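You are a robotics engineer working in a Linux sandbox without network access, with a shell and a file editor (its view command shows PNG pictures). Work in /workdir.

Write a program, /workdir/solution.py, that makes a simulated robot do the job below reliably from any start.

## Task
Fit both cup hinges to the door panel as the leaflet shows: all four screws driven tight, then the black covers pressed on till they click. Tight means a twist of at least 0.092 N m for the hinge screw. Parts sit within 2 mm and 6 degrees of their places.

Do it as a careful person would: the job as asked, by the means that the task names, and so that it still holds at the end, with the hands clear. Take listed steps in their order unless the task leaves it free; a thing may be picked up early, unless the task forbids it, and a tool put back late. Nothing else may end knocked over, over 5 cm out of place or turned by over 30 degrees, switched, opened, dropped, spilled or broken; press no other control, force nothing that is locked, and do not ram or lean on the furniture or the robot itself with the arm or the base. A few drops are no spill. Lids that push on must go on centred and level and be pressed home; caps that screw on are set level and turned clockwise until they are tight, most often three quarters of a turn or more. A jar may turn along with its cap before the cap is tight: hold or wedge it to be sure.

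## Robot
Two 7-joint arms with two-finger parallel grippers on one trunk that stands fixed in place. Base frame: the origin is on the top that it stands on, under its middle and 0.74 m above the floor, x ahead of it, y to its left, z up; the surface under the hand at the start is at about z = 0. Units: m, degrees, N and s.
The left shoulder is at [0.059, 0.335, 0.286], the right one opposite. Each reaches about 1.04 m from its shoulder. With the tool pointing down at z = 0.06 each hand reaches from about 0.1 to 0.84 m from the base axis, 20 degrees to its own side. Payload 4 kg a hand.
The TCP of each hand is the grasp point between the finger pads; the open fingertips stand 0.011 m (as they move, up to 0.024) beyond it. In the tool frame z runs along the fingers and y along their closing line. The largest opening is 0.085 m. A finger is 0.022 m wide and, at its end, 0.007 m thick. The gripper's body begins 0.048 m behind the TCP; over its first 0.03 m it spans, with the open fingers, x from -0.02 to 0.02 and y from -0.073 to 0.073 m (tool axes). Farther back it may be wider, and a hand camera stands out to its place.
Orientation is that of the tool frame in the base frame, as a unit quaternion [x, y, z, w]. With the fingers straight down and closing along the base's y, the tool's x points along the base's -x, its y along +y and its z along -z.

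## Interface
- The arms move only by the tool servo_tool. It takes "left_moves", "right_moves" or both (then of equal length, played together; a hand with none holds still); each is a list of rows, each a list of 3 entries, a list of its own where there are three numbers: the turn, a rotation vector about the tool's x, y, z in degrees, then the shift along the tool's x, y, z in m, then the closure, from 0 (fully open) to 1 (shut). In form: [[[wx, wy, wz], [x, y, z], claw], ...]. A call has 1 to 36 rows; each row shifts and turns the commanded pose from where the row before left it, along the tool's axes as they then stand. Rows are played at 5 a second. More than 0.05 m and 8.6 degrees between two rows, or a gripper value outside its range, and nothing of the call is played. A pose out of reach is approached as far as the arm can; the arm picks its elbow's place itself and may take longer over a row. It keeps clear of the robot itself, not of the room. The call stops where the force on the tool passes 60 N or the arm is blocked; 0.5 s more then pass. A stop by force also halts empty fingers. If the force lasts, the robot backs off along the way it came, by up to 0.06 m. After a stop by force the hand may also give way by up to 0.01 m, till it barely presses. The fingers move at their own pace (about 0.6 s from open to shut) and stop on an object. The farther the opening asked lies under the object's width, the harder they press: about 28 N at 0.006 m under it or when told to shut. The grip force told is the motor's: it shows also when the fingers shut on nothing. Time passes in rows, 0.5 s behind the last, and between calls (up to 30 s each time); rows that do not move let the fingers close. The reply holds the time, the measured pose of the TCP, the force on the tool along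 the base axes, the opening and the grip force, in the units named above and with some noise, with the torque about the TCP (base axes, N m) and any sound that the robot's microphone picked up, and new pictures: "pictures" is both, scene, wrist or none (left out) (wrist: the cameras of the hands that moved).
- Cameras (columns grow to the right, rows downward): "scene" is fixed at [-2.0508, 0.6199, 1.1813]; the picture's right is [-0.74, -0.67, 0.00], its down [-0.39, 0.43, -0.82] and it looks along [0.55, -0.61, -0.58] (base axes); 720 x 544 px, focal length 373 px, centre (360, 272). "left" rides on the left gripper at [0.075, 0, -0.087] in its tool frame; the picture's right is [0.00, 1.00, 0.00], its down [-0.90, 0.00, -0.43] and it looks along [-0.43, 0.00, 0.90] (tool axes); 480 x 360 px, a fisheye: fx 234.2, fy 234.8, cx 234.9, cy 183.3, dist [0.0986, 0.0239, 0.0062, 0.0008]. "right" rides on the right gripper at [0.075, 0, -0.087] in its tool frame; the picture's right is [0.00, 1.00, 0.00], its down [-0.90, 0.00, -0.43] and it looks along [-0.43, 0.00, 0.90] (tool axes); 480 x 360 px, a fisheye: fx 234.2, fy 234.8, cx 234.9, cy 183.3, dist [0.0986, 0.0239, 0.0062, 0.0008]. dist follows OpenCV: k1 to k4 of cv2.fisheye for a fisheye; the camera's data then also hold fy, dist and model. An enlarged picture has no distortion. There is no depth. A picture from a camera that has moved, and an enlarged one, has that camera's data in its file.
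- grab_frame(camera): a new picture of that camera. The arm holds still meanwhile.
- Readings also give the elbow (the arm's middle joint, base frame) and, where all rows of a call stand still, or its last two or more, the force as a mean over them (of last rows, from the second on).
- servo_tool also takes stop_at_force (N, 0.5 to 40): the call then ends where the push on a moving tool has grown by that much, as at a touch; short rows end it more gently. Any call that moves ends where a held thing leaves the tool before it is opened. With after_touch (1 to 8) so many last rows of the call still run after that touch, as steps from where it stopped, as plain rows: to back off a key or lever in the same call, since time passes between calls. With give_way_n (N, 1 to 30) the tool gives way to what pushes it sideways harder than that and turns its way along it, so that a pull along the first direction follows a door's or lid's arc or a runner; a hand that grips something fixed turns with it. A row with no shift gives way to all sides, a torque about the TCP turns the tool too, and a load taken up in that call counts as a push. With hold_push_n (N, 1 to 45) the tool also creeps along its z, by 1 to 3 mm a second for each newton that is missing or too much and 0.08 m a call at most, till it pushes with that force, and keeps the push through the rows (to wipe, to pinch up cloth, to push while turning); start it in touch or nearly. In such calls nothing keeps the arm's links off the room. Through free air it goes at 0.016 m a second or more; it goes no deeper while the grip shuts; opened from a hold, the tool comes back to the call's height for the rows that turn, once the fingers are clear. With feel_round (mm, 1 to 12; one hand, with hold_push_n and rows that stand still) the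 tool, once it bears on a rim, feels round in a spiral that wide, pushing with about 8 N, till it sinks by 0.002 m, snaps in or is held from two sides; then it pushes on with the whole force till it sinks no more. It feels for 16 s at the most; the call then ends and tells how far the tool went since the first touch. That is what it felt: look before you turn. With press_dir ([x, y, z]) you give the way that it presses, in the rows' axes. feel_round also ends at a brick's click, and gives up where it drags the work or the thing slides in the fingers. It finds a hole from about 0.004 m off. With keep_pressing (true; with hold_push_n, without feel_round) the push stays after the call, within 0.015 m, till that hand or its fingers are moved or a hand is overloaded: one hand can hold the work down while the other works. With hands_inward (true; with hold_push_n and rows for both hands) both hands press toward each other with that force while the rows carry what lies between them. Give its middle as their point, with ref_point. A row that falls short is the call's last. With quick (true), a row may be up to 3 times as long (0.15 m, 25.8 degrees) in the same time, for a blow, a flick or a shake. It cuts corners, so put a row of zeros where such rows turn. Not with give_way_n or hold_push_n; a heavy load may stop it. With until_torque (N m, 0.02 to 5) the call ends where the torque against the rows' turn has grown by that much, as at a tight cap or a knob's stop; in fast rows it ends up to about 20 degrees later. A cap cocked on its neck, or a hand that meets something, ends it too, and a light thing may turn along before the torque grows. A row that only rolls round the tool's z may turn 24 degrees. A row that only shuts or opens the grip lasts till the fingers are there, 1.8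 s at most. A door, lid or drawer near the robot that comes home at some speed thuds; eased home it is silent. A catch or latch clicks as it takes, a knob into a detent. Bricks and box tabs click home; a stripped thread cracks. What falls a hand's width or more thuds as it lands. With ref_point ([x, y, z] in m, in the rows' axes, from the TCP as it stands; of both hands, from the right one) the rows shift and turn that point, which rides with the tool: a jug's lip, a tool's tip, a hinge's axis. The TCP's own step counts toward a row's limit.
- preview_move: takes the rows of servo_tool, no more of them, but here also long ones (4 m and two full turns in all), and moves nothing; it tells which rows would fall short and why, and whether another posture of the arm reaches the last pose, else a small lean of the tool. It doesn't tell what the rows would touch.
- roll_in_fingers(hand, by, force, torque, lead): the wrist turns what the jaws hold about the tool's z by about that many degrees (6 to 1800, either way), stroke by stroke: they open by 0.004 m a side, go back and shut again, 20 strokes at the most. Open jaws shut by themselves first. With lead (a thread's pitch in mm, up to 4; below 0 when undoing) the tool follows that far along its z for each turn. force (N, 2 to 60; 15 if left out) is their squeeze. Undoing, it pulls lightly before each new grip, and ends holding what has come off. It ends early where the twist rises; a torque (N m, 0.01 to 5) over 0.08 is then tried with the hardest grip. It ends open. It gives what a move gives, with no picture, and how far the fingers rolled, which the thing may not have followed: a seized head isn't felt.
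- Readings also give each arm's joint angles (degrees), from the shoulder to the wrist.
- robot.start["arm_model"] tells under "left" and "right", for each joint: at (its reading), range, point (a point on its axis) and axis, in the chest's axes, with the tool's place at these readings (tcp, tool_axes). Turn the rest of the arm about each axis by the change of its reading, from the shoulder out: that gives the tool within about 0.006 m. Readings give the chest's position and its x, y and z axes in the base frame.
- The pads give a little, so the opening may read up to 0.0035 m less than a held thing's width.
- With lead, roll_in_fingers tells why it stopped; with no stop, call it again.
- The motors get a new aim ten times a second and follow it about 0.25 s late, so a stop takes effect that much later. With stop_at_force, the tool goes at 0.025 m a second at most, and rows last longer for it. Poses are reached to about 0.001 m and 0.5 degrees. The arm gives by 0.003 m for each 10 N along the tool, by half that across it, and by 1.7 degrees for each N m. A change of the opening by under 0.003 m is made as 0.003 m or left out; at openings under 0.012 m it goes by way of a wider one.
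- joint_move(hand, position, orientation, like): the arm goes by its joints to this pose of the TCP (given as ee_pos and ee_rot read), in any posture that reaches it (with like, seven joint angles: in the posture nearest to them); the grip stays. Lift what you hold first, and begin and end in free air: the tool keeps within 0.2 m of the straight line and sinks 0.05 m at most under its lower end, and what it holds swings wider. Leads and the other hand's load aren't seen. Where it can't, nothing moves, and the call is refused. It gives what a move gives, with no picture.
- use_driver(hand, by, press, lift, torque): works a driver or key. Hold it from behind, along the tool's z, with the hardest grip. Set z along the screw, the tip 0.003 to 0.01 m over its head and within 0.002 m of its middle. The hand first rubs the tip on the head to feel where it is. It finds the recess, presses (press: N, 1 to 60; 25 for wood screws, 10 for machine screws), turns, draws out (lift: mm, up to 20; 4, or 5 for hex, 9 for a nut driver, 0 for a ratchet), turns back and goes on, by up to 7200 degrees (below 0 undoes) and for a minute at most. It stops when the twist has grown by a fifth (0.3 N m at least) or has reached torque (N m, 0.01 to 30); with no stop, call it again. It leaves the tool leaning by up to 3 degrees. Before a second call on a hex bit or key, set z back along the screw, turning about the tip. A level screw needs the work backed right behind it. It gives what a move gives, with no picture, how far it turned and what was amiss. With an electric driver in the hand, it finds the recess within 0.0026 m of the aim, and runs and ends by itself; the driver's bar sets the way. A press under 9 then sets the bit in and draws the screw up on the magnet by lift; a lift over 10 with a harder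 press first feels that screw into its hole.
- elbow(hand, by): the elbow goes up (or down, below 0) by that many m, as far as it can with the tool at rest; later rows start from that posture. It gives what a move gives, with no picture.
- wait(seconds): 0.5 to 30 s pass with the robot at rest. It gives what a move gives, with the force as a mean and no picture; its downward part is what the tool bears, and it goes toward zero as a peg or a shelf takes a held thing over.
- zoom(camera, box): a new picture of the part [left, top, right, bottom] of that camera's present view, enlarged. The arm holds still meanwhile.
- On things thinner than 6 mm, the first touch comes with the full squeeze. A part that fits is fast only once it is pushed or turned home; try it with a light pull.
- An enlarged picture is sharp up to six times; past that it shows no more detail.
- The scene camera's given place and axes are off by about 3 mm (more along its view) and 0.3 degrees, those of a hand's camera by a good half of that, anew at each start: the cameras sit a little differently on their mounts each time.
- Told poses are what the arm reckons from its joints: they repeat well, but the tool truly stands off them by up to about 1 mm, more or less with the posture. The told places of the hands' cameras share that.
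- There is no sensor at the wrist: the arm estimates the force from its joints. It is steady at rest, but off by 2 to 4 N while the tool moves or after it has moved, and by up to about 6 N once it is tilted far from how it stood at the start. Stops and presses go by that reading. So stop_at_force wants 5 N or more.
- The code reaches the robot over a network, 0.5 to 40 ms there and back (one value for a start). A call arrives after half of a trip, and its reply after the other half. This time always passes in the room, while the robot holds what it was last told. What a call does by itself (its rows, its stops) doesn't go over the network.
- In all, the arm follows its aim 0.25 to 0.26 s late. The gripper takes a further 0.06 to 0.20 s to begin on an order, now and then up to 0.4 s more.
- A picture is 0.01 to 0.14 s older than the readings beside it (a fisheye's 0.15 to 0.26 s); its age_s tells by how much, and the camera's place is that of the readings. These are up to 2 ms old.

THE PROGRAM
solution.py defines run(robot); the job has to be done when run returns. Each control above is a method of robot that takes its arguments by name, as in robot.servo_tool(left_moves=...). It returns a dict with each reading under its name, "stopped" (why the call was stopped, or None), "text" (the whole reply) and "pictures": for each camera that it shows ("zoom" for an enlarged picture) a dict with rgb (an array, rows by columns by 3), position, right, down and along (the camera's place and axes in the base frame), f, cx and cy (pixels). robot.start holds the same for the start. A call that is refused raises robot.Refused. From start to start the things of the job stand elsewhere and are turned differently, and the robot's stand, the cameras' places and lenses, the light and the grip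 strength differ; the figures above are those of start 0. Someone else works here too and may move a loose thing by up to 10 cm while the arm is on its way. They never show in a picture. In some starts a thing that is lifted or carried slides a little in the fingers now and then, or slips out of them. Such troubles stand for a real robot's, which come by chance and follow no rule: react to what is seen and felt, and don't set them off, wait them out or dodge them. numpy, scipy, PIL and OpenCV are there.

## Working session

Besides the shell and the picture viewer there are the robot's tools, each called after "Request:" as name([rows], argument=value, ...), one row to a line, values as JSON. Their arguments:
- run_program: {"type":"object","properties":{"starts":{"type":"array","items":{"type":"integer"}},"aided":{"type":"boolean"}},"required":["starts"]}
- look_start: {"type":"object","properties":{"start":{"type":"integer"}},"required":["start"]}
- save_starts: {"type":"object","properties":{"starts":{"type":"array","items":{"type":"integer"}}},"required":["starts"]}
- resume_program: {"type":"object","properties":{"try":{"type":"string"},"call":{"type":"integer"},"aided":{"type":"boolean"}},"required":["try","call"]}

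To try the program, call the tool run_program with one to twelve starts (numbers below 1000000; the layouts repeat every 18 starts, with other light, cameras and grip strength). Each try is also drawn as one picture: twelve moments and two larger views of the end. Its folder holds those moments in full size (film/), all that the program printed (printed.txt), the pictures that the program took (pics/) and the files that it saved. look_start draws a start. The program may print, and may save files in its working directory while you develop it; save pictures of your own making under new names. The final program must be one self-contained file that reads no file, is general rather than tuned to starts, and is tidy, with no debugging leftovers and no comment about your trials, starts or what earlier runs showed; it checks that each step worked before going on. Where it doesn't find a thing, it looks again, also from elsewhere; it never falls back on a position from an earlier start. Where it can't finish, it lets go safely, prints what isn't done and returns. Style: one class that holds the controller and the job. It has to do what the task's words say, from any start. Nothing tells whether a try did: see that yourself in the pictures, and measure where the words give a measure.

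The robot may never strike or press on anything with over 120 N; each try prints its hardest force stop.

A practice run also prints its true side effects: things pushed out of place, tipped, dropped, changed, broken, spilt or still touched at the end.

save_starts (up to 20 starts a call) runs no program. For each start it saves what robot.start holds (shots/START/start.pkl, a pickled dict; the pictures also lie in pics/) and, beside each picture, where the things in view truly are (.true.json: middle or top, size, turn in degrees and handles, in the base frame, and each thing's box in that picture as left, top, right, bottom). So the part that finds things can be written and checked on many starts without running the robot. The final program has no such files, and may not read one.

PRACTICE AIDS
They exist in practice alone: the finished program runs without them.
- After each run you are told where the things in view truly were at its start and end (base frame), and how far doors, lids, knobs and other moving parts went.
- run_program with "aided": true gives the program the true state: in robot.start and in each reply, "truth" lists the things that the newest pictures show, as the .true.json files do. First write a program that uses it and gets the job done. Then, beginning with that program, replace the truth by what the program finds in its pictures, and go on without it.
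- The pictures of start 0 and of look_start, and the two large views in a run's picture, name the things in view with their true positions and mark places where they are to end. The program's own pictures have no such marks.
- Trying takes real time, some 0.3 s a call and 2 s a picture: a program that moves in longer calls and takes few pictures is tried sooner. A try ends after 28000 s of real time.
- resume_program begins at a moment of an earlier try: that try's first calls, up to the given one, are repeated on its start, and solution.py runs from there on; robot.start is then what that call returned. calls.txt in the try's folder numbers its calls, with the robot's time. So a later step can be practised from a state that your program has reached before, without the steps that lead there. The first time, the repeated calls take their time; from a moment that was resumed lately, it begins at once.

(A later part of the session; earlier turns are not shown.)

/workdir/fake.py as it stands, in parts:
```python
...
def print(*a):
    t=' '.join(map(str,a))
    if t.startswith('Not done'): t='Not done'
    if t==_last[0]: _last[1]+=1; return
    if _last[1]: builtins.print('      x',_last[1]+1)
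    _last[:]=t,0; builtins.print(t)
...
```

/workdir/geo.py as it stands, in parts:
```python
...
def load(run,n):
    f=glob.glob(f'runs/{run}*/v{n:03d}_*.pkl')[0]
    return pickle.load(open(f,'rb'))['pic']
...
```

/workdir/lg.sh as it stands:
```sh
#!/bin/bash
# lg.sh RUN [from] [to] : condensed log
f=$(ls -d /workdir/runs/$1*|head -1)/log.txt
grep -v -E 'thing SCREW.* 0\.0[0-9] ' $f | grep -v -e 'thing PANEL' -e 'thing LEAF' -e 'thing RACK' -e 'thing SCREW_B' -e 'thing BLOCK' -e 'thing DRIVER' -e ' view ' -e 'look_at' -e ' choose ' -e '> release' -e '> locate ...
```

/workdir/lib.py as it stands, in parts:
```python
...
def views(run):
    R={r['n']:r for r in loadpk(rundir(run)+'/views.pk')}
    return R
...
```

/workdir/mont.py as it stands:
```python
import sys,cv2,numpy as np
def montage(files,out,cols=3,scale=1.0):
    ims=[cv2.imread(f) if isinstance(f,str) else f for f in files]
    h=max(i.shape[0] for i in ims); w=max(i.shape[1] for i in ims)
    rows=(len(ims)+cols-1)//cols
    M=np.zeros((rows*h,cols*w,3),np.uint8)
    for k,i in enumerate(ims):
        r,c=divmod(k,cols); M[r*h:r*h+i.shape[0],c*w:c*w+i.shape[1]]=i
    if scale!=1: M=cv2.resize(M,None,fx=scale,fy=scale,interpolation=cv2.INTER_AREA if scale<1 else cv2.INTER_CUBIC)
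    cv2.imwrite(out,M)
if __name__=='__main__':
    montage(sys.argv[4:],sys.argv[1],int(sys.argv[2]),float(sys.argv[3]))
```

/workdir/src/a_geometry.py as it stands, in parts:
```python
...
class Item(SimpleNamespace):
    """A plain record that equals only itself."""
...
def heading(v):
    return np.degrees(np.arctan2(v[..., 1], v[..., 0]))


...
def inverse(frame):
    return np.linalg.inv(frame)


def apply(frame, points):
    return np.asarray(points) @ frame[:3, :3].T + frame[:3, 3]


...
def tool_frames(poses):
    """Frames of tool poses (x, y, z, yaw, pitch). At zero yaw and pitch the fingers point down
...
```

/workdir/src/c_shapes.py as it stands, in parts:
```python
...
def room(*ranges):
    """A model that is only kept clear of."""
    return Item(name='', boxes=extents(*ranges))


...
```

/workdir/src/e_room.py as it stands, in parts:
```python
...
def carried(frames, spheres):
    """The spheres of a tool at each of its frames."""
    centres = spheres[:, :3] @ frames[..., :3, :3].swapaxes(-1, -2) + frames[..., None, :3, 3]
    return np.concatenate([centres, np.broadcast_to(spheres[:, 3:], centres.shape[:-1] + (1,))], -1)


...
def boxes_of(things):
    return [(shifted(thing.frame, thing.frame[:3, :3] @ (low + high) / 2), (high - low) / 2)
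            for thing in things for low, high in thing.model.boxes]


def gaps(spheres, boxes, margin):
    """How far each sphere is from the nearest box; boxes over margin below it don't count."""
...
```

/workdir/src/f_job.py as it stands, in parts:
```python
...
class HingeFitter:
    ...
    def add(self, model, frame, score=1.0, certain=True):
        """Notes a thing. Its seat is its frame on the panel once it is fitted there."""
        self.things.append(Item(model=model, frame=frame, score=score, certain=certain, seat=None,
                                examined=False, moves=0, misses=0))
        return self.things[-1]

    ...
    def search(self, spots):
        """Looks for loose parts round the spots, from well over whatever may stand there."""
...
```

```bash
cd /workdir && W=200 ./lg.sh 044_start149 25 75 | head -40; echo; W=220 ./lg.sh 044_start149 265 460 | cut -c1-210 | head -130
```

```text
 27.8 c18 at l (361.9 212.8 310.3|91 8) J [-16, 3, -31, 104, -7, 72, 77]
 32.5 c22 at l (358.6 416.0 311.1|180 8) J [-33, -4, -13, 110, -4, 66, 22]
 35.9 c25 at l (420.6 347.6 310.4|90 8) J [-32, 10, -26, 96, -4, 75, 97]
 40.0 c33 at l (133.5 285.4 367.1|-180 -4) J [-40, -36, -19, 115, -10, 103, 23]
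 46.7 c41 at l (182.3 -34.0 310.5|0 8) J [21, 26, -66, 90, 15, 81, 92]
 52.4 c50 at l (420.8 27.2 311.3|90 8) J [34, 19, -3, 83, -6, 74, 56]
 55.1 c58 at l (419.1 -162.2 311.2|90 8) J [50, 38, -2, 52, -4, 84, 38]
 55.1 c59 >> find_furnishings l
 55.1 c59 fit v31 orange_handle ORANGE (530.8 247.5 6.0|0.0 0.0 0.0) 0.00 from 
 55.1 c59 !! TROUBLE in find_furnishings : not all that stands round the panel was found
 55.1 c59 > survey l
 55.1 c59 >> find l panel
 66.8 c61 at l (360.3 87.8 311.3|-90 8) J [73, 17, 40, 90, -4, 82, -123]
 72.8 c65 at l (360.1 437.0 309.3|-90 8) J [19, 0, 32, 107, 8, 72, -80]

 268.3 c196 feel False (338.6 673.0 42.7|121 62) F [-2.1, 4.3, -0.8] load None
 272.0 c199 shut to 0.0089 (338.8 672.3 40.4|121 62)
 273.7 c200 hold True (-8.3 0.0 21.6|180.0 -17.0 180.0) off (0.2 0.0 0.1|0.0 0.0 0.0) open 0.0089 grip 26.6
 280.9 c204 at l (456.1 442.5 74.9|89 -17) J [-12, 34, -12, 115, 40, 38, 60]
 280.9 c205 fit v74 best_guess SCREW (456.1 456.7 56.1|89.3 0.2 4.6) 0.25 from 
 280.9 c205 fit v74 refine SCREW (456.1 456.7 56.1|89.3 0.2 4.6) 0.25
 280.9 c205 hold True (-8.1 0.1 22.1|180.0 -17.0 -175.5) off (0.2 0.1 -0.5|0.0 -0.0 4.5) open 0.0089 grip 26.4
 280.9 c207 fit v76 best_guess joined (359.1 565.0 0.0|-0.3 0.0 0.0) 0.56 from 
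 280.9 c207 fit v76 refine joined (359.1 564.9 0.2|-0.2 0.0 0.0) 0.52
 280.9 c207 fit v76 refine joined (358.7 566.2 0.1|-0.1 0.0 0.0) 0.40
 284.9 c209 feel False (424.7 444.0 54.4|90 -17) F [1.5, 0.5, 1.1] load (426.0 458.2 35.7|89.9 0.1 0.1)
 289.4 c213 hover True (425.0 444.4 55.2|90 -17) F [1.0, 0.8, 0.4] load (426.4 458.6 36.5|89.8 -0.0 -0.0)
 291.0 c214 * servo_tool stop: row 5 (left hand): c (425.1 444.4 51.9|90 -17) F [0.4, 0.4, 0.7]
 292.1 c215 feel True (425.1 444.4 52.0|90 -17) F [0.4, 0.4, 0.6] load (426.5 458.6 33.3|89.8 -0.0 -0.0)
 293.8 c216 !! TROUBLE in insert : the screw did not go in
 293.8 c216 > stand_screw l the right screw of the right hinge
 297.6 c220 at l (455.5 444.6 74.8|90 -17) J [-10, 32, -9, 119, 45, 31, 53]
 297.6 c221 fit v77 best_guess SCREW (457.0 458.9 56.1|89.6 -0.2 -2.9) 0.28 from 
 297.6 c221 fit v77 refine SCREW (457.0 458.9 56.1|89.6 -0.2 -2.8) 0.28
 297.6 c221 hold True (-8.1 0.1 22.1|-180.0 -17.0 -178.3) off (0.2 0.1 -0.5|-0.0 0.0 1.7) open 0.0089 grip 26.5
 297.6 c223 fit v79 best_guess joined (358.9 565.5 0.0|-0.2 0.0 0.0) 0.55 from 
 297.6 c223 fit v79 refine joined (358.9 565.5 0.1|-0.2 0.0 0.0) 0.51
 297.6 c223 fit v79 refine joined (358.5 566.8 0.1|-0.0 0.0 0.0) 0.38
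 301.5 c225 feel False (425.8 445.2 55.0|90 -17) F [2.2, 1.0, 1.4] load (426.3 459.4 36.2|89.8 0.2 0.0)
 309.3 c232 hover True (425.7 445.8 54.8|90 -17) F [2.0, 1.0, 0.9] load (426.2 460.0 36.0|89.8 0.2 0.0)
 311.0 c233 * servo_tool stop: row 6 (left hand): c (425.9 445.7 53.6|90 -17) F [2.1, 0.3, 1.0]
 312.1 c234 feel True (425.9 445.8 53.6|90 -17) F [2.1, 0.5, 0.9] load (426.4 460.0 34.8|89.8 0.2 0.0)
 313.8 c235 !! TROUBLE in insert : the screw did not go in
 313.8 c235 > stand_screw l the right screw of the right hinge
 317.9 c239 at l (395.7 444.4 75.4|90 -17) J [-11, 28, -9, 127, 46, 30, 52]
 317.9 c240 fit v80 best_guess SCREW (396.2 458.6 56.6|89.8 0.1 -0.2) 0.29 from 
 317.9 c240 fit v80 refine SCREW (396.2 458.6 56.6|89.8 0.1 -0.3) 0.29
 317.9 c240 hold True (-8.1 0.1 22.1|180.0 -17.0 -178.4) off (0.2 0.1 -0.5|0.0 -0.0 1.6) open 0.0089 grip 27.0
 317.9 c242 fit v82 best_guess joined (359.0 565.3 0.0|-0.2 0.0 0.0) 0.53 from 
 317.9 c242 fit v82 refine joined (359.0 565.4 -0.3|-0.1 0.0 0.0) 0.51
 317.9 c242 fit v82 refine joined (358.8 565.6 -0.1|-0.1 0.0 0.0) 0.47
 322.1 c244 feel False (426.9 445.4 54.6|90 -17) F [2.5, 0.4, 1.7] load (427.4 459.6 35.8|89.8 0.1 -0.2)
 334.3 c255 hover True (426.5 445.5 55.4|89 -17) F [1.6, -0.6, 2.6] load (427.0 459.7 36.6|89.3 0.1 0.3)
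 336.1 c256 * servo_tool stop: row 6 (left hand): c (426.4 445.3 53.4|89 -17) F [1.0, -0.3, 2.6]
 337.2 c257 feel True (426.5 445.4 53.4|89 -17) F [1.1, -0.2, 2.5] load (427.0 459.6 34.6|89.3 -0.0 0.3)
 338.9 c258 !! TROUBLE in insert : the screw did not go in
 338.9 c258 > start_afresh l
 338.9 c258 >> put_aside l
 338.9 c258 >>> set_down l
 346.1 c262 at l (337.6 673.2 69.7|122 62) J [-92, 72, -32, 72, -15, 84, 134]
 349.5 c264 feel False (339.3 674.8 43.9|122 62) F [-1.4, 3.4, -2.7] load (347.5 661.3 26.3|121.4 79.0 1.4)
 350.6 c265 hover True (338.2 673.9 43.8|121 62) F [-1.9, 3.4, -1.9] load (346.4 660.6 26.2|117.5 78.8 -2.3)
 352.5 c266 feel False (337.9 674.0 39.6|121 62) F [-0.8, 2.8, 1.3] load (346.1 660.6 22.0|117.4 78.9 -2.3)
 363.4 c271 at l (268.6 630.3 349.5|-125 0) J [-63, 8, -9, 90, 1, 82, -1]
 363.4 c271 > stand_screw l the right screw of the right hinge
 367.1 c273 at l (416.0 458.1 119.3|180 -18) J [-31, 38, -23, 98, 18, 66, 0]
 367.1 c275 fit v84 best_guess joined (358.3 565.2 0.0|-0.1 0.0 0.0) 0.58 from 
 367.1 c275 fit v84 refine joined (358.4 565.3 0.3|-0.1 0.0 0.0) 0.56
 367.1 c275 fit v84 refine joined (358.2 564.9 0.1|0.0 0.0 0.0) 0.51
 367.1 c276 fit v85 best_guess SCREW (428.5 457.3 30.4|-0.2 0.0 0.0) 0.09 from 
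 367.1 c276 fit v85 best_guess BARE_HOLE (426.2 457.3 18.1|-0.2 0.0 0.0) 0.45 from 
 367.1 c276 !! FALSE from locate_screw
 367.1 c277 fit v86 match SCREW (415.0 478.4 22.5|90.8 79.0 0.0) 0.18
 367.1 c277 fit v86 match joined (429.7 457.4 32.5|-2.0 0.0 0.0) 0.09
 367.1 c277 fit v86 match joined (433.1 452.5 20.2|-178.5 0.0 180.0) 0.11
 367.1 c277 glitter -0.005
 367.1 c277 fit v86 leaning_screw joined (435.9 454.2 28.9|-26.1 35.4 16.1) 0.00 from 
 367.1 c277 glitter 0.114
 367.1 c277 fit v86 leaning_screw joined (435.8 454.4 28.9|-21.5 47.0 -1.5) 0.00 from 
 367.1 c277 glitter 0.156
 367.1 c277 fit v86 leaning_screw joined (435.1 454.0 27.6|-29.0 52.2 -4.8) 0.15 from 
 367.1 c277 glitter 0.012
 367.1 c277 glitter -0.005
 367.1 c277 glitter 0.114
 367.1 c277 glitter 0.156
 374.1 c279 at l (371.9 615.6 74.9|-60 17) J [-13, 36, 24, 112, 5, 34, -92]
 374.1 c280 fit v87 match SCREW (346.5 660.7 22.5|120.0 79.0 -0.0) 0.23
 374.1 c280 fit v87 match joined (345.9 660.1 32.5|4.4 0.0 0.0) 0.17
 374.1 c280 fit v87 match joined (348.1 659.9 20.2|170.8 0.0 -180.0) 0.19
 374.1 c280 glitter 0.430
 388.3 c285 at l (338.9 673.4 69.6|120 62) J [-96, 76, -44, 70, -4, 84, 127]
 388.3 c286 fit v88 match SCREW (346.2 660.9 22.5|121.3 79.0 -0.0) 0.30
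 388.3 c286 fit v88 match joined (344.9 662.8 32.5|5.7 0.0 0.0) 0.14
 388.3 c286 fit v88 match joined (348.1 657.4 20.2|-171.1 0.0 -180.0) 0.13
 388.3 c286 glitter 0.167
 392.1 c288 feel False (338.4 674.4 41.6|121 62) F [-1.7, 3.1, -0.8] load None
 394.6 c290 shut to 0.0089 (338.3 674.1 39.6|121 62)
 396.3 c291 hold True (-8.8 0.0 21.8|180.0 -17.0 180.0) off (0.7 0.0 -0.0|0.0 0.0 0.0) open 0.0089 grip 26.7
 408.0 c296 at l (398.4 438.9 74.6|-30 -17) J [-9, 28, 29, 133, -66, 31, -55]
 408.0 c297 fit v89 best_guess SCREW (411.1 431.4 55.1|-30.2 0.1 -0.6) 0.31 from 
 408.0 c297 fit v89 refine SCREW (411.2 431.6 55.0|-30.2 0.1 -1.7) 0.30
 408.0 c297 hold True (-8.4 -0.1 23.0|-180.0 -17.0 179.3) off (0.7 -0.1 -1.2|-0.0 -0.0 -0.7) open 0.0089 grip 26.5
 408.0 c299 fit v91 best_guess joined (359.4 565.3 0.0|0.0 0.0 0.0) 0.58 from 
 408.0 c299 fit v91 refine joined (359.5 565.2 -0.3|0.1 0.0 0.0) 0.58
 408.0 c299 fit v91 refine joined (358.8 564.6 -0.1|0.4 0.0 0.0) 0.54
 412.0 c301 feel False (415.1 464.7 56.1|-30 -17) F [0.4, 1.2, 0.4] load (428.0 457.5 36.6|-29.7 -0.0 0.1)
 424.2 c312 hover True (415.6 464.7 55.5|-30 -17) F [0.4, 0.4, -0.2] load (428.5 457.5 36.0|-29.9 -0.0 0.1)
 426.8 c313 * servo_tool stop: row 10 (left hand): (415.3 464.5 50.7|-30 -17) F [0.1, 0.2, 0.6]
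 427.9 c314 feel True (415.3 464.5 50.7|-30 -17) F [0.6, 0.4, 0.9] load (428.3 457.3 31.3|-29.8 -0.2 0.1)
 432.8 c319 fit v93 best_guess joined (360.0 565.8 0.0|-0.0 0.0 0.0) 0.50 from 
 432.8 c319 fit v93 refine joined (359.9 565.8 -0.1|0.0 0.0 0.0) 0.50
 432.8 c319 fit v93 refine joined (359.3 564.8 -0.0|0.7 0.0 0.0) 0.40
 432.8 c320 fit v94 best_guess SCREW (427.2 458.5 32.3|0.4 0.0 0.0) 0.30 from 
 432.8 c320 fit v94 best_guess BARE_HOLE (429.2 458.0 18.0|0.4 0.0 0.0) 0.18 from 
 432.8 c320 screw seat (-1.2 0.4 14.3|0.0 0.0 0.0)
 432.8 c320 > stand_screw l the left screw of the right hinge
 434.5 c321 >>> shove l 
 434.5 c321 !! TROUBLE in fetch : no way to take the screw was found
 434.5 c321 > stand_screw l the left screw of the right hinge
 444.5 c325 at l (430.1 421.8 84.8|-90 5) J [9, 30, 26, 118, -15, 34, -64]
 444.5 c326 fit v95 match SCREW (421.6 458.7 22.4|-179.8 79.0 0.0) 0.19
 444.5 c326 fit v95 match joined (426.9 458.3 32.4|0.8 0.0 0.0) 0.48
 444.5 c326 fit v95 match joined (425.3 456.6 20.1|174.0 0.0 180.0) 0.19
 444.5 c326 glitter 0.063
 444.5 c326 !! FALSE from locate
 444.5 c326 >>> search l
 448.6 c327 feel False (430.5 421.8 134.1|-90 5) F [0.0, 1.1, 1.7] load None
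 452.7 c330 at l (429.1 393.3 311.2|-90 8) J [5, 9, 9, 96, 7, 74, -87]
 454.4 c337 >>>> find_parts l
 454.4 c337 thing HINGE (437.2 480.7 6.4|0.4 3.0 -0.0) 1.0 fitted
 454.4 c337 thing HINGE (435.1 650.7 6.4|0.4 3.0 -0.0) 1.0 fitted
 454.4 c337 thing COVER (252.5 286.0 0.0|-4.7 0.0 0.0) 0.62 
 454.4 c337 thing COVER (229.1 361.2 0.0|-89.4 0.0 0.0) 0.6 
 454.4 c337 thing SCREW (150.6 494.1 4.4|0.0 79.0 0.0) 0.33 
 454.4 c337 thing SCREW (161.1 457.6 4.4|0.0 79.0 0.0) 0.22 
 454.4 c337 thing SCREW (303.6 359.6 4.4|0.0 79.0 0.0) 0.28 
 454.4 c337 thing SCREW (427.2 458.5 32.3|0.4 0.0 0.0) 1.0 fitted
```

```bash
cd /workdir && W=220 ./lg.sh 044_start155 85 215 | head -70; python - <<'E'
import pickle,glob
for d in sorted(glob.glob('runs/044*')):
    recs=[]
    with open(d+'/views.pk','rb') as f:
        while True:
            try: recs.append(pickle.load(f))
            except EOFError: break
    seen={}
    for r in recs:
        for t in r['truth']:
            if any(s in t['name'] for s in ('door hinges','plywood','rack','divider','leaflet','screw block','tool block')):
                seen.setdefault(t['name'],[]).append([round(c*1000) for c in t['centre']])
    import numpy as np
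    print(d[-3:],{k[:14]:int(np.abs(np.array(v)-v[0]).max()) for k,v in seen.items()})
E
```

```text
 100.8 c65 at r (469.9 -222.3 117.3|-100 0) J [29, 30, 21, 107, -14, 45, 80]
 100.8 c66 fit v32 match_askew HINGE (467.8 -230.1 0.0|80.6 0.0 0.0) 0.50
 106.2 c68 * servo_tool stop: row 17 (right hand): (470.0 -218.9 68.9|-99 -1) F [-1.7, 0.1, 0.0]
 107.3 c69 feel True (470.0 -219.6 69.5|-99 -0) F [-0.3, -0.9, 0.6] load None
 109.0 c70 !! TROUBLE in take : the fingers did not get hold of the hinge
 109.0 c70 > fit_hinge r the right hinge
 116.8 c73 at r (267.1 -629.5 348.7|125 0) J [-2, 11, 65, 92, -10, 83, 13]
 129.7 c78 at l (291.4 -193.7 116.1|-146 0) J [58, 47, -16, 74, 13, 62, -109]
 129.7 c79 fit v33 match_askew HINGE (287.3 -185.0 0.0|-56.3 0.0 0.0) 0.57
 136.2 c81 feel False (292.7 -192.8 53.4|-147 -0) F [-3.0, 0.0, -0.1] load None
 138.8 c83 shut to 0.0136 (292.8 -193.9 52.0|-147 0)
 141.5 c84 hold True (0.4 -10.0 52.0|90.0 0.0 180.0) off (0.0 0.4 -0.0|0.0 0.0 0.0) open 0.0136 grip 33.4
 144.8 c86 at l (490.2 -12.0 118.0|-83 -0) J [38, 42, -1, 80, 0, 57, -136]
 144.8 c87 fit v34 best_guess HINGE (480.9 -17.7 65.6|7.1 -0.2 -14.3) 0.29 from 
 144.8 c87 fit v34 refine HINGE (480.7 -13.3 66.2|7.1 -0.2 0.1) 0.46
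 144.8 c87 fit v34 refine HINGE (480.7 -14.0 65.7|7.0 -0.2 -1.4) 0.41
 144.8 c87 fit v34 refine HINGE (480.7 -13.3 66.2|7.1 -0.2 0.2) 0.46
 144.8 c87 fit v34 refine HINGE (479.9 -13.4 62.9|7.1 -0.2 4.3) 0.34
 144.8 c87 fit v34 refine HINGE (479.7 -12.4 61.8|7.1 -0.2 5.9) 0.32
 144.8 c87 hold True (0.1 -9.7 51.8|90.0 -0.0 -179.7) off (0.3 0.1 0.2|-0.0 0.0 0.3) open 0.0136 grip 32.9
 144.8 c89 fit v36 best_guess joined (349.0 57.1 0.0|7.0 0.0 0.0) 0.68 from 
 144.8 c89 fit v36 refine joined (349.1 57.6 0.7|6.9 0.0 0.0) 0.70
 144.8 c89 fit v36 refine joined (349.1 57.3 0.3|6.9 0.0 0.0) 0.60
 150.6 c91 feel False (446.8 -16.3 72.8|-83 -0) F [-1.2, -0.2, 1.6] load (436.9 -17.7 21.1|7.2 0.3 0.1)
 151.7 c92 hover True (445.7 -16.5 72.9|-83 -0) F [-1.0, 0.1, 0.5] load (436.3 -17.7 21.1|6.6 -0.3 0.1)
 154.8 c93 * servo_tool stop: row 12 (left hand): (445.8 -16.9 58.7|-83 0) F [-1.0, 0.5, 0.6]
 155.9 c94 feel True (445.9 -17.0 58.7|-83 0) F [-1.1, 0.6, 0.5] load (436.2 -18.1 6.9|6.7 0.0 0.3)
 160.7 c97 fit v37 refine HINGE (435.6 -17.9 6.8|6.9 3.0 0.0) 0.45
 160.7 c97 fit v37 refine HINGE (435.6 -17.9 6.8|6.9 3.0 0.0) 0.45
 160.7 c97 fit v37 refine HINGE (435.6 -17.9 6.8|6.8 3.0 -0.0) 0.45
 160.7 c97 > fit_hinge l the left hinge
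 167.4 c102 at l (469.4 -220.2 117.6|-99 -0) J [52, 63, -3, 37, 3, 80, -135]
 168.7 c104 fit v38 match_askew HINGE (468.4 -230.3 0.0|80.7 0.0 0.0) 0.49
 174.1 c106 * servo_tool stop: row 17 (left hand): (471.1 -220.8 71.4|-99 -0) F [-2.1, -1.3, 1.8]
 175.2 c107 feel True (470.1 -220.9 71.0|-99 -0) F [-1.8, -1.1, 1.2] load None
 177.0 c108 !! TROUBLE in take : the fingers did not get hold of the hinge
 177.0 c108 > fit_hinge l the left hinge
 181.2 c112 at l (471.1 -217.4 115.8|-99 -20) J [41, 53, -12, 63, -8, 53, -123]
 181.2 c113 fit v39 match_askew HINGE (468.5 -230.3 0.0|80.7 0.0 0.0) 0.48
 188.7 c116 feel False (470.5 -217.5 53.1|-99 -20) F [-3.6, -0.6, 1.3] load None
 191.3 c118 shut to 0.0168 (470.7 -217.3 50.1|-99 -20)
 193.5 c119 * servo_tool stop: row 10 (left hand): the held thing left the tool; the commanded pose is now the (471.0 -218.0 115.7|-99 -20) F [-3.3, -2.0, 0.9]
 194.6 c120 !! TROUBLE in take : the hinge slipped out of the fingers
 194.6 c120 > fit_hinge l the left hinge
 194.6 c120 >>> search l
 198.1 c121 feel False (471.5 -217.5 165.2|-99 -20) F [-2.8, -1.0, 1.1] load None
 204.2 c123 at l (468.8 -91.8 291.5|90 20) J [12, 38, -49, 72, 17, 65, 34]
 206.1 c130 >>>> find_parts l
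 206.1 c130 thing HINGE (435.7 -17.8 6.8|6.9 3.0 0.0) 1.0 fitted
 206.1 c130 thing COVER (200.6 -79.7 0.0|-1.8 0.0 0.0) 0.52 
 206.1 c130 thing COVER (119.1 -74.2 0.0|66.8 0.0 0.0) 0.41 
 206.1 c130 thing SCREW (99.0 49.9 4.4|0.0 79.0 0.0) 0.25 
 206.1 c130 thing SCREW (190.5 -203.1 4.4|0.0 79.0 0.0) 0.3 
 206.1 c130 thing SCREW (179.0 -93.1 4.4|0.0 79.0 0.0) 0.23 
 206.1 c130 thing SCREW (402.5 -141.6 4.4|0.0 79.0 0.0) 0.31 
 206.1 c130 thing HINGE (468.3 -230.4 0.0|80.6 0.0 0.0) 0.47 
148 {'door hinges le': 0, 'tool block': 2, 'screw block': 0, 'short divider': 72, 'long divider': 36, 'plywood drawer': 0, 'divider rack': 0}
149 {'door hinges le': 0, 'screw block': 0, 'plywood drawer': 0, 'tool block': 1, 'short divider': 72, 'long divider': 36, 'divider rack': 0, 'dovetailed dra': 0}
150 {'door hinges le': 0, 'tool block': 1, 'short divider': 72, 'plywood drawer': 0, 'screw block': 0, 'long divider': 36, 'divider rack': 0}
151 {'door hinges le': 0, 'dovetailed dra': 0, 'plywood drawer': 0, 'short divider': 72, 'long divider': 36, 'tool block': 2, 'screw block': 0, 'divider rack': 0}
152 {'door hinges le': 0, 'tool block': 1, 'dovetailed dra': 0, 'screw block': 0, 'short divider': 72, 'long divider': 36, 'plywood drawer': 0, 'divider rack': 0}
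153 {'door hinges le': 0, 'tool block': 1, 'short divider': 72, 'plywood drawer': 0, 'screw block': 0, 'long divider': 36, 'divider rack': 0}
154 {'door hinges le': 0, 'tool block': 1, 'short divider': 72, 'plywood drawer': 0, 'screw block': 0, 'long divider': 36, 'divider rack': 0}
155 {'door hinges le': 0, 'tool block': 0, 'short divider': 72, 'screw block': 0, 'plywood drawer': 3, 'long divider': 36, 'divider rack': 0}
156 {'door hinges le': 0, 'tool block': 1, 'short divider': 72, 'plywood drawer': 0, 'screw block': 0, 'long divider': 36, 'divider rack': 0}
157 {'door hinges le': 0, 'tool block': 1, 'screw block': 0, 'short divider': 72, 'long divider': 36, 'plywood drawer': 0, 'divider rack': 0}
158 {'tool block': 1, 'door hinges le': 0, 'short divider': 72, 'plywood drawer': 0, 'long divider': 36, 'screw block': 0, 'divider rack': 0}
159 {'door hinges le': 0, 'tool block': 1, 'dovetailed dra': 0, 'screw block': 0, 'short divider': 72, 'long divider': 36, 'plywood drawer': 0, 'divider rack': 0}
```

```bash
cd /workdir && python - <<'E'
import pickle,glob,numpy as np
from lib import *
d='runs/044_start155'
recs=[]
with open(d+'/views.pk','rb') as f:
    while True:
        try: recs.append(pickle.load(f))
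        except EOFError: break
s=set()
for r in recs:
    for t in r['truth']:
        if any(x in t['name'] for x in ('plywood','rack','divider','dovetail')):
            k=(t['name'],tuple(t['centre']))
            if k not in s: s.add(k); print(r['n'],{a:b for a,b in t.items() if a not in('box',)})
r=recs[31]
print([(n,np.round(f[:3,3]*1000),round(float(heading(f[:3,0])),1)) for n,f,s in r['things'] if n=='RACK'])
E
ls runs/044_start155/pics | head -50; ls shots/11 shots/11/pics
```

```text
1 {'name': 'short divider', 'centre': [0.295, -0.37, 0.032], 'size': [0.117, 0.005, 0.04], 'yaw': -90.0, 'tilt': 0, 'foot_top_z': [0.012, 0.052]}
1 {'name': 'short divider', 'centre': [0.331, -0.37, 0.032], 'size': [0.117, 0.005, 0.04], 'yaw': -90.0, 'tilt': 0, 'foot_top_z': [0.012, 0.052]}
3 {'name': 'short divider', 'centre': [0.367, -0.37, 0.032], 'size': [0.117, 0.005, 0.04], 'yaw': -90.0, 'tilt': 0, 'foot_top_z': [0.012, 0.052]}
3 {'name': 'plywood drawer bottom', 'centre': [0.472, -0.37, 0.084], 'size': [0.193, 0.143, 0.005], 'yaw': -90.0, 'tilt': 93, 'foot_top_z': [0.012, 0.155]}
3 {'name': 'long divider', 'centre': [0.403, -0.37, 0.032], 'size': [0.188, 0.005, 0.04], 'yaw': -90.0, 'tilt': 0, 'foot_top_z': [0.012, 0.052]}
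25 {'name': 'long divider', 'centre': [0.439, -0.37, 0.032], 'size': [0.188, 0.005, 0.04], 'yaw': -90.0, 'tilt': 0, 'foot_top_z': [0.012, 0.052]}
31 {'name': 'divider rack', 'centre': [0.385, -0.37, 0.013], 'size': [0.092, 0.216, 0.026], 'yaw': -90.0, 'tilt': 0, 'foot_top_z': [0.0, 0.026]}
33 {'name': 'plywood drawer bottom', 'centre': [0.469, -0.37, 0.083], 'size': [0.193, 0.143, 0.005], 'yaw': -90.0, 'tilt': 95, 'foot_top_z': [0.012, 0.155]}
[('RACK', array([ 384., -371.,    0.]), 0.0)]
000_left.json
000_left.png
000_right.json
000_right.png
000_scene.json
000_scene.png
011_zoom.json
011_zoom.png
012_zoom.json
012_zoom.png
016_zoom.json
016_zoom.png
017_zoom.json
017_zoom.png
021_left.json
021_left.png
025_left.json
025_left.png
029_left.json
029_left.png
030_zoom.json
030_zoom.png
031_zoom.json
031_zoom.png
032_zoom.json
032_zoom.png
033_zoom.json
033_zoom.png
034_zoom.json
034_zoom.png
037_left.json
037_left.png
038_zoom.json
038_zoom.png
039_zoom.json
039_zoom.png
040_zoom.json
040_zoom.png
041_zoom.json
041_zoom.png
042_zoom.json
042_zoom.png
047_left.json
047_left.png
048_zoom.json
048_zoom.png
049_zoom.json
049_zoom.png
050_zoom.json
050_zoom.png
shots/11:
pics
start.pkl

shots/11/pics:
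000_left.json
000_left.png
000_left.true.json
000_right.json
000_right.png
000_right.true.json
000_scene.json
000_scene.png
000_scene.true.json
```

```bash
cd /workdir && ls runs/044_start155 runs/044_start155/film; grep -h "shut to" runs/04[134]*/log.txt runs/03[357]*/log.txt | sed -e 's/.*shut to //' | awk '{gsub(/[()|]/," "); print $1, $4, $6}' | awk '$3>=66 {print}' | sort -k2 -n | head -30; grep -h "shut to" runs/04[134]*/log.txt runs/03[357]*/log.txt | sed -e 's/.*shut to //' | awk '{gsub(/[()|]/," "); print $6}' | sort -n | uniq -c | tr '\n' ';'
```

```text
runs/044_start155:
calls.txt
film
film.png
fits.pk
log.txt
pics
printed.txt
solution.py
views.pk

runs/044_start155/film:
00_0s.png
01_39s.png
02_67s.png
03_136s.png
04_195s.png
05_259s.png
06_363s.png
07_452s.png
08_620s.png
09_856s.png
10_953s.png
11_1109s.png
      1 -36;     17 -35;      1 -25;     45 -20;      1 -19;      1 -4;      1 -1;    165 -0;    206 0;      4 1;      1 7;      1 17;     16 20;      6 40;      1 45;     69 54;      1 55;      5 60;    131 62;      1 63;
```

```bash
cd /workdir && python - <<'E'
from PIL import Image
im=Image.open('runs/044_start155/film.png'); print(im.size)
a=Image.open('runs/044_start155/film/04_195s.png'); print(a.size)
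E
```

```text
(1280, 1000)
(640, 400)
```

View /workdir/runs/044_start155/film/04_195s.png

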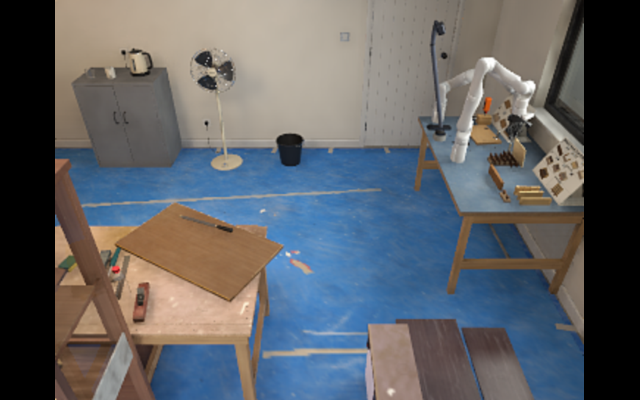

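```bash
cd /workdir && cat > t41.py <<'E'
import pickle,glob,re,numpy as np
from lib import *
import lib
out=[]
for d in sorted(glob.glob('runs/03[357]*')+glob.glob('runs/04[134]*')):
    try:
        recs=[]
        with open(d+'/views.pk','rb') as f:
            while True:
                try:
                    r=pickle.load(f); recs.append((r['call'],r['things']))
                except EOFError: break
    except FileNotFoundError: continue
    for l in open(d+'/log.txt'):
        m=re.search(r'c(\d+)\s+(shut to \S+|feel (True|False)|at [lr]) \((\S+) (\S+) (\S+)\|(\S+) (\S+)\)',l)
        if not m: continue
        c=int(m[1]); p=[float(x) for x in m.groups()[3:]]
        th=[t for cc,t in recs if cc<=c]
        if not th: continue
        F=tool_frames([p[0]/1e3,p[1]/1e3,p[2]/1e3,p[3],p[4]])
        for name,fr,seat in th[-1]:
            if name in('PANEL','RACK','BLOCK','HINGE','DRIVER','SCREW_BLOCK'):
                mod=getattr(lib,name)
                if name=='RACK': B=boxes_of([Item(model=room((82,89,-96,96,0,155)),frame=fr)])
                else: B=boxes_of([Item(model=mod,frame=fr)])
                g=gaps(carried(F,np.array([[-0.035,0,-0.105,0.021]])),B,1)[0]
                if g<0.004: out.append((round(g*1e3,1),d[5:],l.split()[0],name,m[2],p))
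for o in sorted(out)[:30]: print(o)
E
python t41.py
```

```text
(np.float64(-1.4), '043_start137', '184.7', 'RACK', 'shut to 0.0166', [468.3, -219.8, 50.9, -99.0, 0.0])
(np.float64(-1.3), '043_start137', '182.1', 'RACK', 'feel False', [468.0, -220.1, 53.8, -99.0, -0.0])
(np.float64(0.6), '043_start138', '111.3', 'RACK', 'feel False', [477.6, -219.2, 53.3, -90.0, -0.0])
(np.float64(0.7), '043_start138', '114.0', 'RACK', 'shut to 0.0168', [477.8, -219.0, 52.3, -90.0, -0.0])
(np.float64(0.8), '033_start84', '103.1', 'RACK', 'feel False', [478.2, -218.9, 53.7, -90.0, 0.0])
(np.float64(0.9), '037_start112', '321.2', 'PANEL', 'shut to 0.0087', [138.2, 84.0, 21.6, 2.0, 62.0])
(np.float64(1.2), '044_start148', '200.5', 'PANEL', 'shut to 0.0089', [137.5, 84.6, 21.8, 3.0, 62.0])
(np.float64(1.4), '041_start130', '303.5', 'PANEL', 'shut to 0.0089', [137.9, 84.7, 22.1, 2.0, 62.0])
(np.float64(1.8), '033_start76', '209.9', 'PANEL', 'feel False', [137.4, 84.7, 23.4, 3.0, 62.0])
(np.float64(1.9), '044_start156', '103.6', 'RACK', 'shut to 0.0168', [477.7, -220.4, 51.9, -91.0, 0.0])
(np.float64(2.5), '037_start115', '1105.2', 'PANEL', 'feel True', [44.1, -95.8, 28.4, 7.0, 65.0])
(np.float64(2.5), '044_start156', '101.1', 'RACK', 'feel False', [477.8, -220.2, 53.9, -90.0, -0.0])
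(np.float64(2.6), '037_start112', '312.9', 'PANEL', 'feel False', [138.0, 84.1, 23.3, 3.0, 62.0])
(np.float64(2.6), '044_start148', '197.9', 'PANEL', 'feel False', [137.6, 84.5, 23.2, 3.0, 62.0])
(np.float64(3.0), '041_start130', '301.0', 'PANEL', 'feel False', [138.0, 84.8, 23.7, 2.0, 62.0])
(np.float64(3.9), '041_start133', '504.2', 'PANEL', 'feel True', [48.1, -97.0, 33.4, 7.0, 68.0])
```

```bash
cd /workdir && W=200 ./lg.sh 041_start133 490 560 | head -30; W=200 ./lg.sh 037_start115 1090 1112 | head; python - <<'E'
import pickle,numpy as np
from lib import *
for d,c0,p in (('041_start133',None,[48.1,-97.0,33.4,7,68]),('037_start115',None,[44.1,-95.8,28.4,7,65]),('044_start148',None,[137.5,84.6,21.8,3,62])):
    with open('runs/'+d+'/views.pk','rb') as f:
        for i in range(40): r=pickle.load(f)
    P=[fr for n,fr,s in r['things'] if n=='PANEL'][0]
    F=tool_frames([p[0]/1e3,p[1]/1e3,p[2]/1e3,p[3],p[4]])
    for q in ((-0.053,0,-0.085),(-0.053,0,-0.11),(-0.039,0,-0.1),(-0.045,0,-0.3)):
        print(d,q,(apply(inverse(P),apply(F,q))*1e3).round())
E
```

```text
 496.8 c341 at l (44.7 -95.5 63.1|6 60) J [44, 60, -21, 101, -42, 59, 148]
 498.3 c343 fit v82 match_askew COVER (29.9 -96.5 4.7|-58.4 9.7 -4.9) 0.53
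 503.1 c345 * servo_tool stop: row 13 (left hand): (48.1 -97.0 33.2|7 68) F [-0.3, 2.5, 1.4]
 504.2 c346 feel True (48.1 -97.0 33.4|7 68) F [-0.1, 2.3, 1.6] load None
 505.7 c347 !! TROUBLE in take : the fingers did not get hold of the cover
 505.7 c347 > stand_screw l the left screw of the left hinge
 516.0 c352 at l (34.4 -99.8 71.5|32 25) J [72, 38, -4, 112, -40, 40, 104]
 516.0 c353 fit v83 match_askew COVER (30.3 -97.5 0.2|-58.3 -0.1 -0.4) 0.67
 521.0 c355 feel False (30.2 -97.3 32.8|32 20) F [0.4, 0.6, 0.7] load None
 522.5 c356 !! TROUBLE in take : the fingers did not get hold of the cover
 522.5 c356 > stand_screw l the left screw of the left hinge
 533.2 c361 at l (45.0 -95.8 63.2|7 60) J [41, 62, -25, 101, -39, 57, 146]
 534.7 c363 fit v84 match_askew COVER (29.7 -97.8 0.2|-58.2 0.0 0.0) 0.57
 539.6 c365 feel False (43.7 -96.7 24.9|6 60) F [0.9, 2.8, 1.4] load None
 542.2 c367 shut to 0.0223 (44.3 -95.9 22.3|7 60)
 544.3 c368 hold True (-11.4 0.0 23.6|-103.1 21.5 -122.5) off (-0.1 -0.3 1.4|-0.0 0.0 0.0) open 0.0223 grip 32.6
 544.3 c368 >>> set_down l
 549.5 c372 at l (202.3 -18.9 78.4|-25 60) J [40, 68, -20, 70, -10, 97, 151]
 553.3 c374 feel False (202.6 -19.4 43.3|-25 60) F [-0.1, 1.2, 0.2] load (189.2 -13.2 21.6|-90.1 -0.2 -0.2)
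 554.4 c375 hover True (202.6 -19.4 43.3|-25 60) F [-0.6, 1.5, 0.2] load (189.2 -13.1 21.6|-90.0 0.2 0.1)
 556.4 c376 * servo_tool stop: row 7 (left hand): c (202.5 -19.2 40.2|-25 60) F [-0.1, 1.5, 0.6]
 557.5 c377 feel True (202.5 -19.3 40.2|-25 60) F [-0.4, 1.5, 0.3] load (189.1 -13.0 18.5|-90.0 0.2 0.1)
1099.2 c673 at l (43.9 -97.3 62.6|7 60) J [27, 73, -52, 101, -6, 46, 117]
1099.2 c674 fit v132 match_askew COVER (28.4 -97.2 -2.7|-57.9 3.9 -3.4) 0.61
1104.1 c676 * servo_tool stop: row 12 (left hand): (44.2 -95.9 27.9|7 64) F [3.5, -0.3, 1.2]
1105.2 c677 feel True (44.1 -95.8 28.4|7 65) F [3.7, 0.2, 2.7] load None
1106.8 c678 !! TROUBLE in take : the fingers did not get hold of the cover
1106.8 c678 > fit_cover l the left hinge
1109.0 c679 !! TROUBLE in fetch : no way to take the cover was found
1109.0 c679 > fit_cover l the left hinge
1109.0 c679 !! TROUBLE in fetch : no way to take the cover was found
1109.0 c679 > fit_cover l the left hinge
041_start133 (-0.053, 0, -0.085) [ -98. -160.   16.]
041_start133 (-0.053, 0, -0.11) [ -75. -157.   25.]
041_start133 (-0.039, 0, -0.1) [ -90. -159.   34.]
041_start133 (-0.045, 0, -0.3) [  97. -140.  104.]
037_start115 (-0.053, 0, -0.085) [-102. -157.   16.]
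037_start115 (-0.053, 0, -0.11) [ -79. -155.   27.]
037_start115 (-0.039, 0, -0.1) [ -94. -156.   35.]
037_start115 (-0.045, 0, -0.3) [  89. -139.  114.]
044_start148 (-0.053, 0, -0.085) [-106.  -84.   15.]
044_start148 (-0.053, 0, -0.11) [-84. -83.  27.]
044_start148 (-0.039, 0, -0.1) [-99. -83.  34.]
044_start148 (-0.045, 0, -0.3) [ 80. -80. 123.]
```

```bash
cd /workdir && grep -E "fit v[0-9]+ refine PANEL" runs/044_start149/log.txt | head -20; echo; for d in runs/03[357]* runs/04[134]*; do awk -v d=${d:5} '/find_furnishings/ {exit} /refine PANEL/ {v=$4; s=$NF; if (!(v in m)) {o[n++]=v}; if (s>m[v]) m[v]=s} END {printf "%s:", substr(d,10); for(i=0;i<n;i++) printf " %s", m[o[i]]; printf " | "}' $d/log.txt; done; cat sv.py | head -30
```

```text
  27.8 c19      fit v5 refine PANEL (421.6 113.2 0.0|0.1 0.0 0.0) 0.19 from (423.0 111.0 0.0|0.0 0.0 0.0)
  27.8 c19      fit v5 refine PANEL (421.5 195.1 0.0|0.0 0.0 0.0) 0.14 from (423.0 198.0 0.0|0.0 0.0 0.0)
  27.8 c19      fit v5 refine PANEL (628.7 175.5 0.0|0.2 0.0 0.0) 0.42 from (606.0 174.0 0.0|0.0 0.0 0.0)
  27.8 c19      fit v5 refine PANEL (421.8 21.1 0.0|0.4 0.0 0.0) 0.18 from (423.0 21.0 0.0|0.0 0.0 0.0)
  55.1 c59      fit v31 refine PANEL (628.8 175.5 0.0|0.2 0.0 0.0) 0.21 from (628.7 175.5 0.0|0.2 0.0 0.0)
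  66.8 c62      fit v32 refine PANEL (422.4 111.0 0.0|0.1 0.0 0.0) 0.19 from (423.0 114.0 0.0|0.0 0.0 0.0)
  66.8 c62      fit v32 refine PANEL (422.3 142.1 0.0|-0.0 0.0 0.0) 0.18 from (423.0 141.0 0.0|0.0 0.0 0.0)
  66.8 c62      fit v32 refine PANEL (422.4 164.4 0.0|-0.1 0.0 0.0) 0.13 from (423.0 165.0 0.0|0.0 0.0 0.0)
  66.8 c62      fit v32 refine PANEL (548.4 175.4 0.0|-0.2 0.0 0.0) 0.14 from (549.0 177.0 0.0|0.0 0.0 0.0)
  72.8 c66      fit v33 refine PANEL (359.1 564.6 0.0|-0.4 0.0 0.0) 0.65 from (360.0 566.0 0.0|0.0 0.0 0.0)
  72.8 c66      fit v33 refine PANEL (358.9 531.4 0.0|-0.6 0.0 0.0) 0.33 from (360.0 530.0 0.0|0.0 0.0 0.0)
  72.8 c66      fit v33 refine PANEL (416.1 564.0 0.0|-0.0 0.0 0.0) 0.28 from (417.0 563.0 0.0|0.0 0.0 0.0)
  72.8 c66      fit v33 refine PANEL (358.7 519.9 0.0|-0.6 0.0 0.0) 0.27 from (360.0 515.0 0.0|0.0 0.0 0.0)
  96.9 c108     fit v59 refine PANEL (358.9 565.1 0.0|-0.1 0.0 0.0) 0.56 from (359.1 564.6 0.0|-0.4 0.0 0.0)

73: 0.0) 0.0) | 74: 0.0) 0.0) | 75: 0.0) 0.0) | 76: 0.0) 0.0) | 77: 0.0) 0.0) 0.0) | 78: 0.0) 0.0) | 79: 0.0) 0.0) | 80: 0.0) 0.0) | 82: 0.0) 0.0) | 84: 0.0) 0.0) | 85: 0.0) 0.0) | 87: 0.0) 0.0) | 100: 0.0) 0.0) | 101: 0.0) 0.0) | 103: 0.0) 0.0) | 104: 0.0) 0.0) | 106: 0.0) 0.0) | 107: 0.0) 0.0) | 90: 0.0) 0.0) | 91: 0.0) 0.0) | 95: 0.0) 0.0) 0.0) | 97: 0.0) 0.0) | 98: 0.0) 0.0) | 99: 0.0) 0.0) | 108: 0.0) 0.0) | 109: 0.0) 0.0) | 110: 0.0) 0.0) | 111: 0.0) 0.0) | 112: 0.0) 0.0) | 113: 0.0) 0.0) 0.0) | 114: 0.0) 0.0) | 115: 0.0) 0.0) | 118: 0.0) 0.0) | 121: 0.0) 0.0) | 122: 0.0) 0.0) | 123: 0.0) 0.0) | 124: 0.0) 0.0) | 125: 0.0) 0.0) | 126: 0.0) 0.0) | 127: 0.0) 0.0) | 128: 0.0) 0.0) | 129: 0.0) 0.0) | 130: 0.0) 0.0) | 131: 0.0) 0.0) 0.0) | 132: 0.0) 0.0) | 133: 0.0) 0.0) | 134: 0.0) 0.0) | 135: 0.0) 0.0) | 136: 0.0)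 0.0) | 137: 0.0) 0.0) | 138: 0.0) 0.0) | 139: 0.0) 0.0) | 140: 0.0) 0.0) | 141: 0.0) 0.0) | 142: 0.0) 0.0) | 143: 0.0) 0.0) | 144: 0.0) 0.0) | 145: 0.0) 0.0) | 146: 0.0) 0.0) | 147: 0.0) 0.0) | 148: 0.0) 0.0) | 149: 0.0) 0.0) | 150: 0.0) 0.0) | 151: 0.0) 0.0) | 152: 0.0) 0.0) | 153: 0.0) 0.0) | 154: 0.0) 0.0) | 155: 0.0) 0.0) | 156: 0.0) 0.0) | 157: 0.0) 0.0) | 158: 0.0) 0.0) | 159: 0.0) 0.0) | # sv.py RUN cols scale n1 n2 ... : montage of stored views, with the fits made on them ('-' prefix: no overlay)
from lib import *
run,cols,scale=sys.argv[1],int(sys.argv[2]),float(sys.argv[3]); R=views(run)
try: F=loadpk(rundir(run)+'/fits.pk')
except FileNotFoundError: F=[]
ims=[]
for a in sys.argv[4:]:
    n=abs(int(a)); r=R[n]; v=V_(r)
    items=[] if a[0]=='-' else [(globals()[f['model']],f['frame']) for f in F if f['n']==n and f['model'] in globals() and f['model'] not in ('ORANGE','joined')][-1:]
    ims.append(draw(v,items,scale,text=f"{n} {r['ctx'][-1]}"))
h=max(i.shape[0] for i in ims); w=max(i.shape[1] for i in ims)
ims=[cv2.copyMakeBorder(i,0,h-i.shape[0],0,w-i.shape[1],0) for i in ims]
while len(ims)%cols: ims.append(ims[0]*0)
cv2.imwrite('pics/m1.png',np.vstack([np.hstack(ims[k:k+cols]) for k in range(0,len(ims),cols)]))
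```

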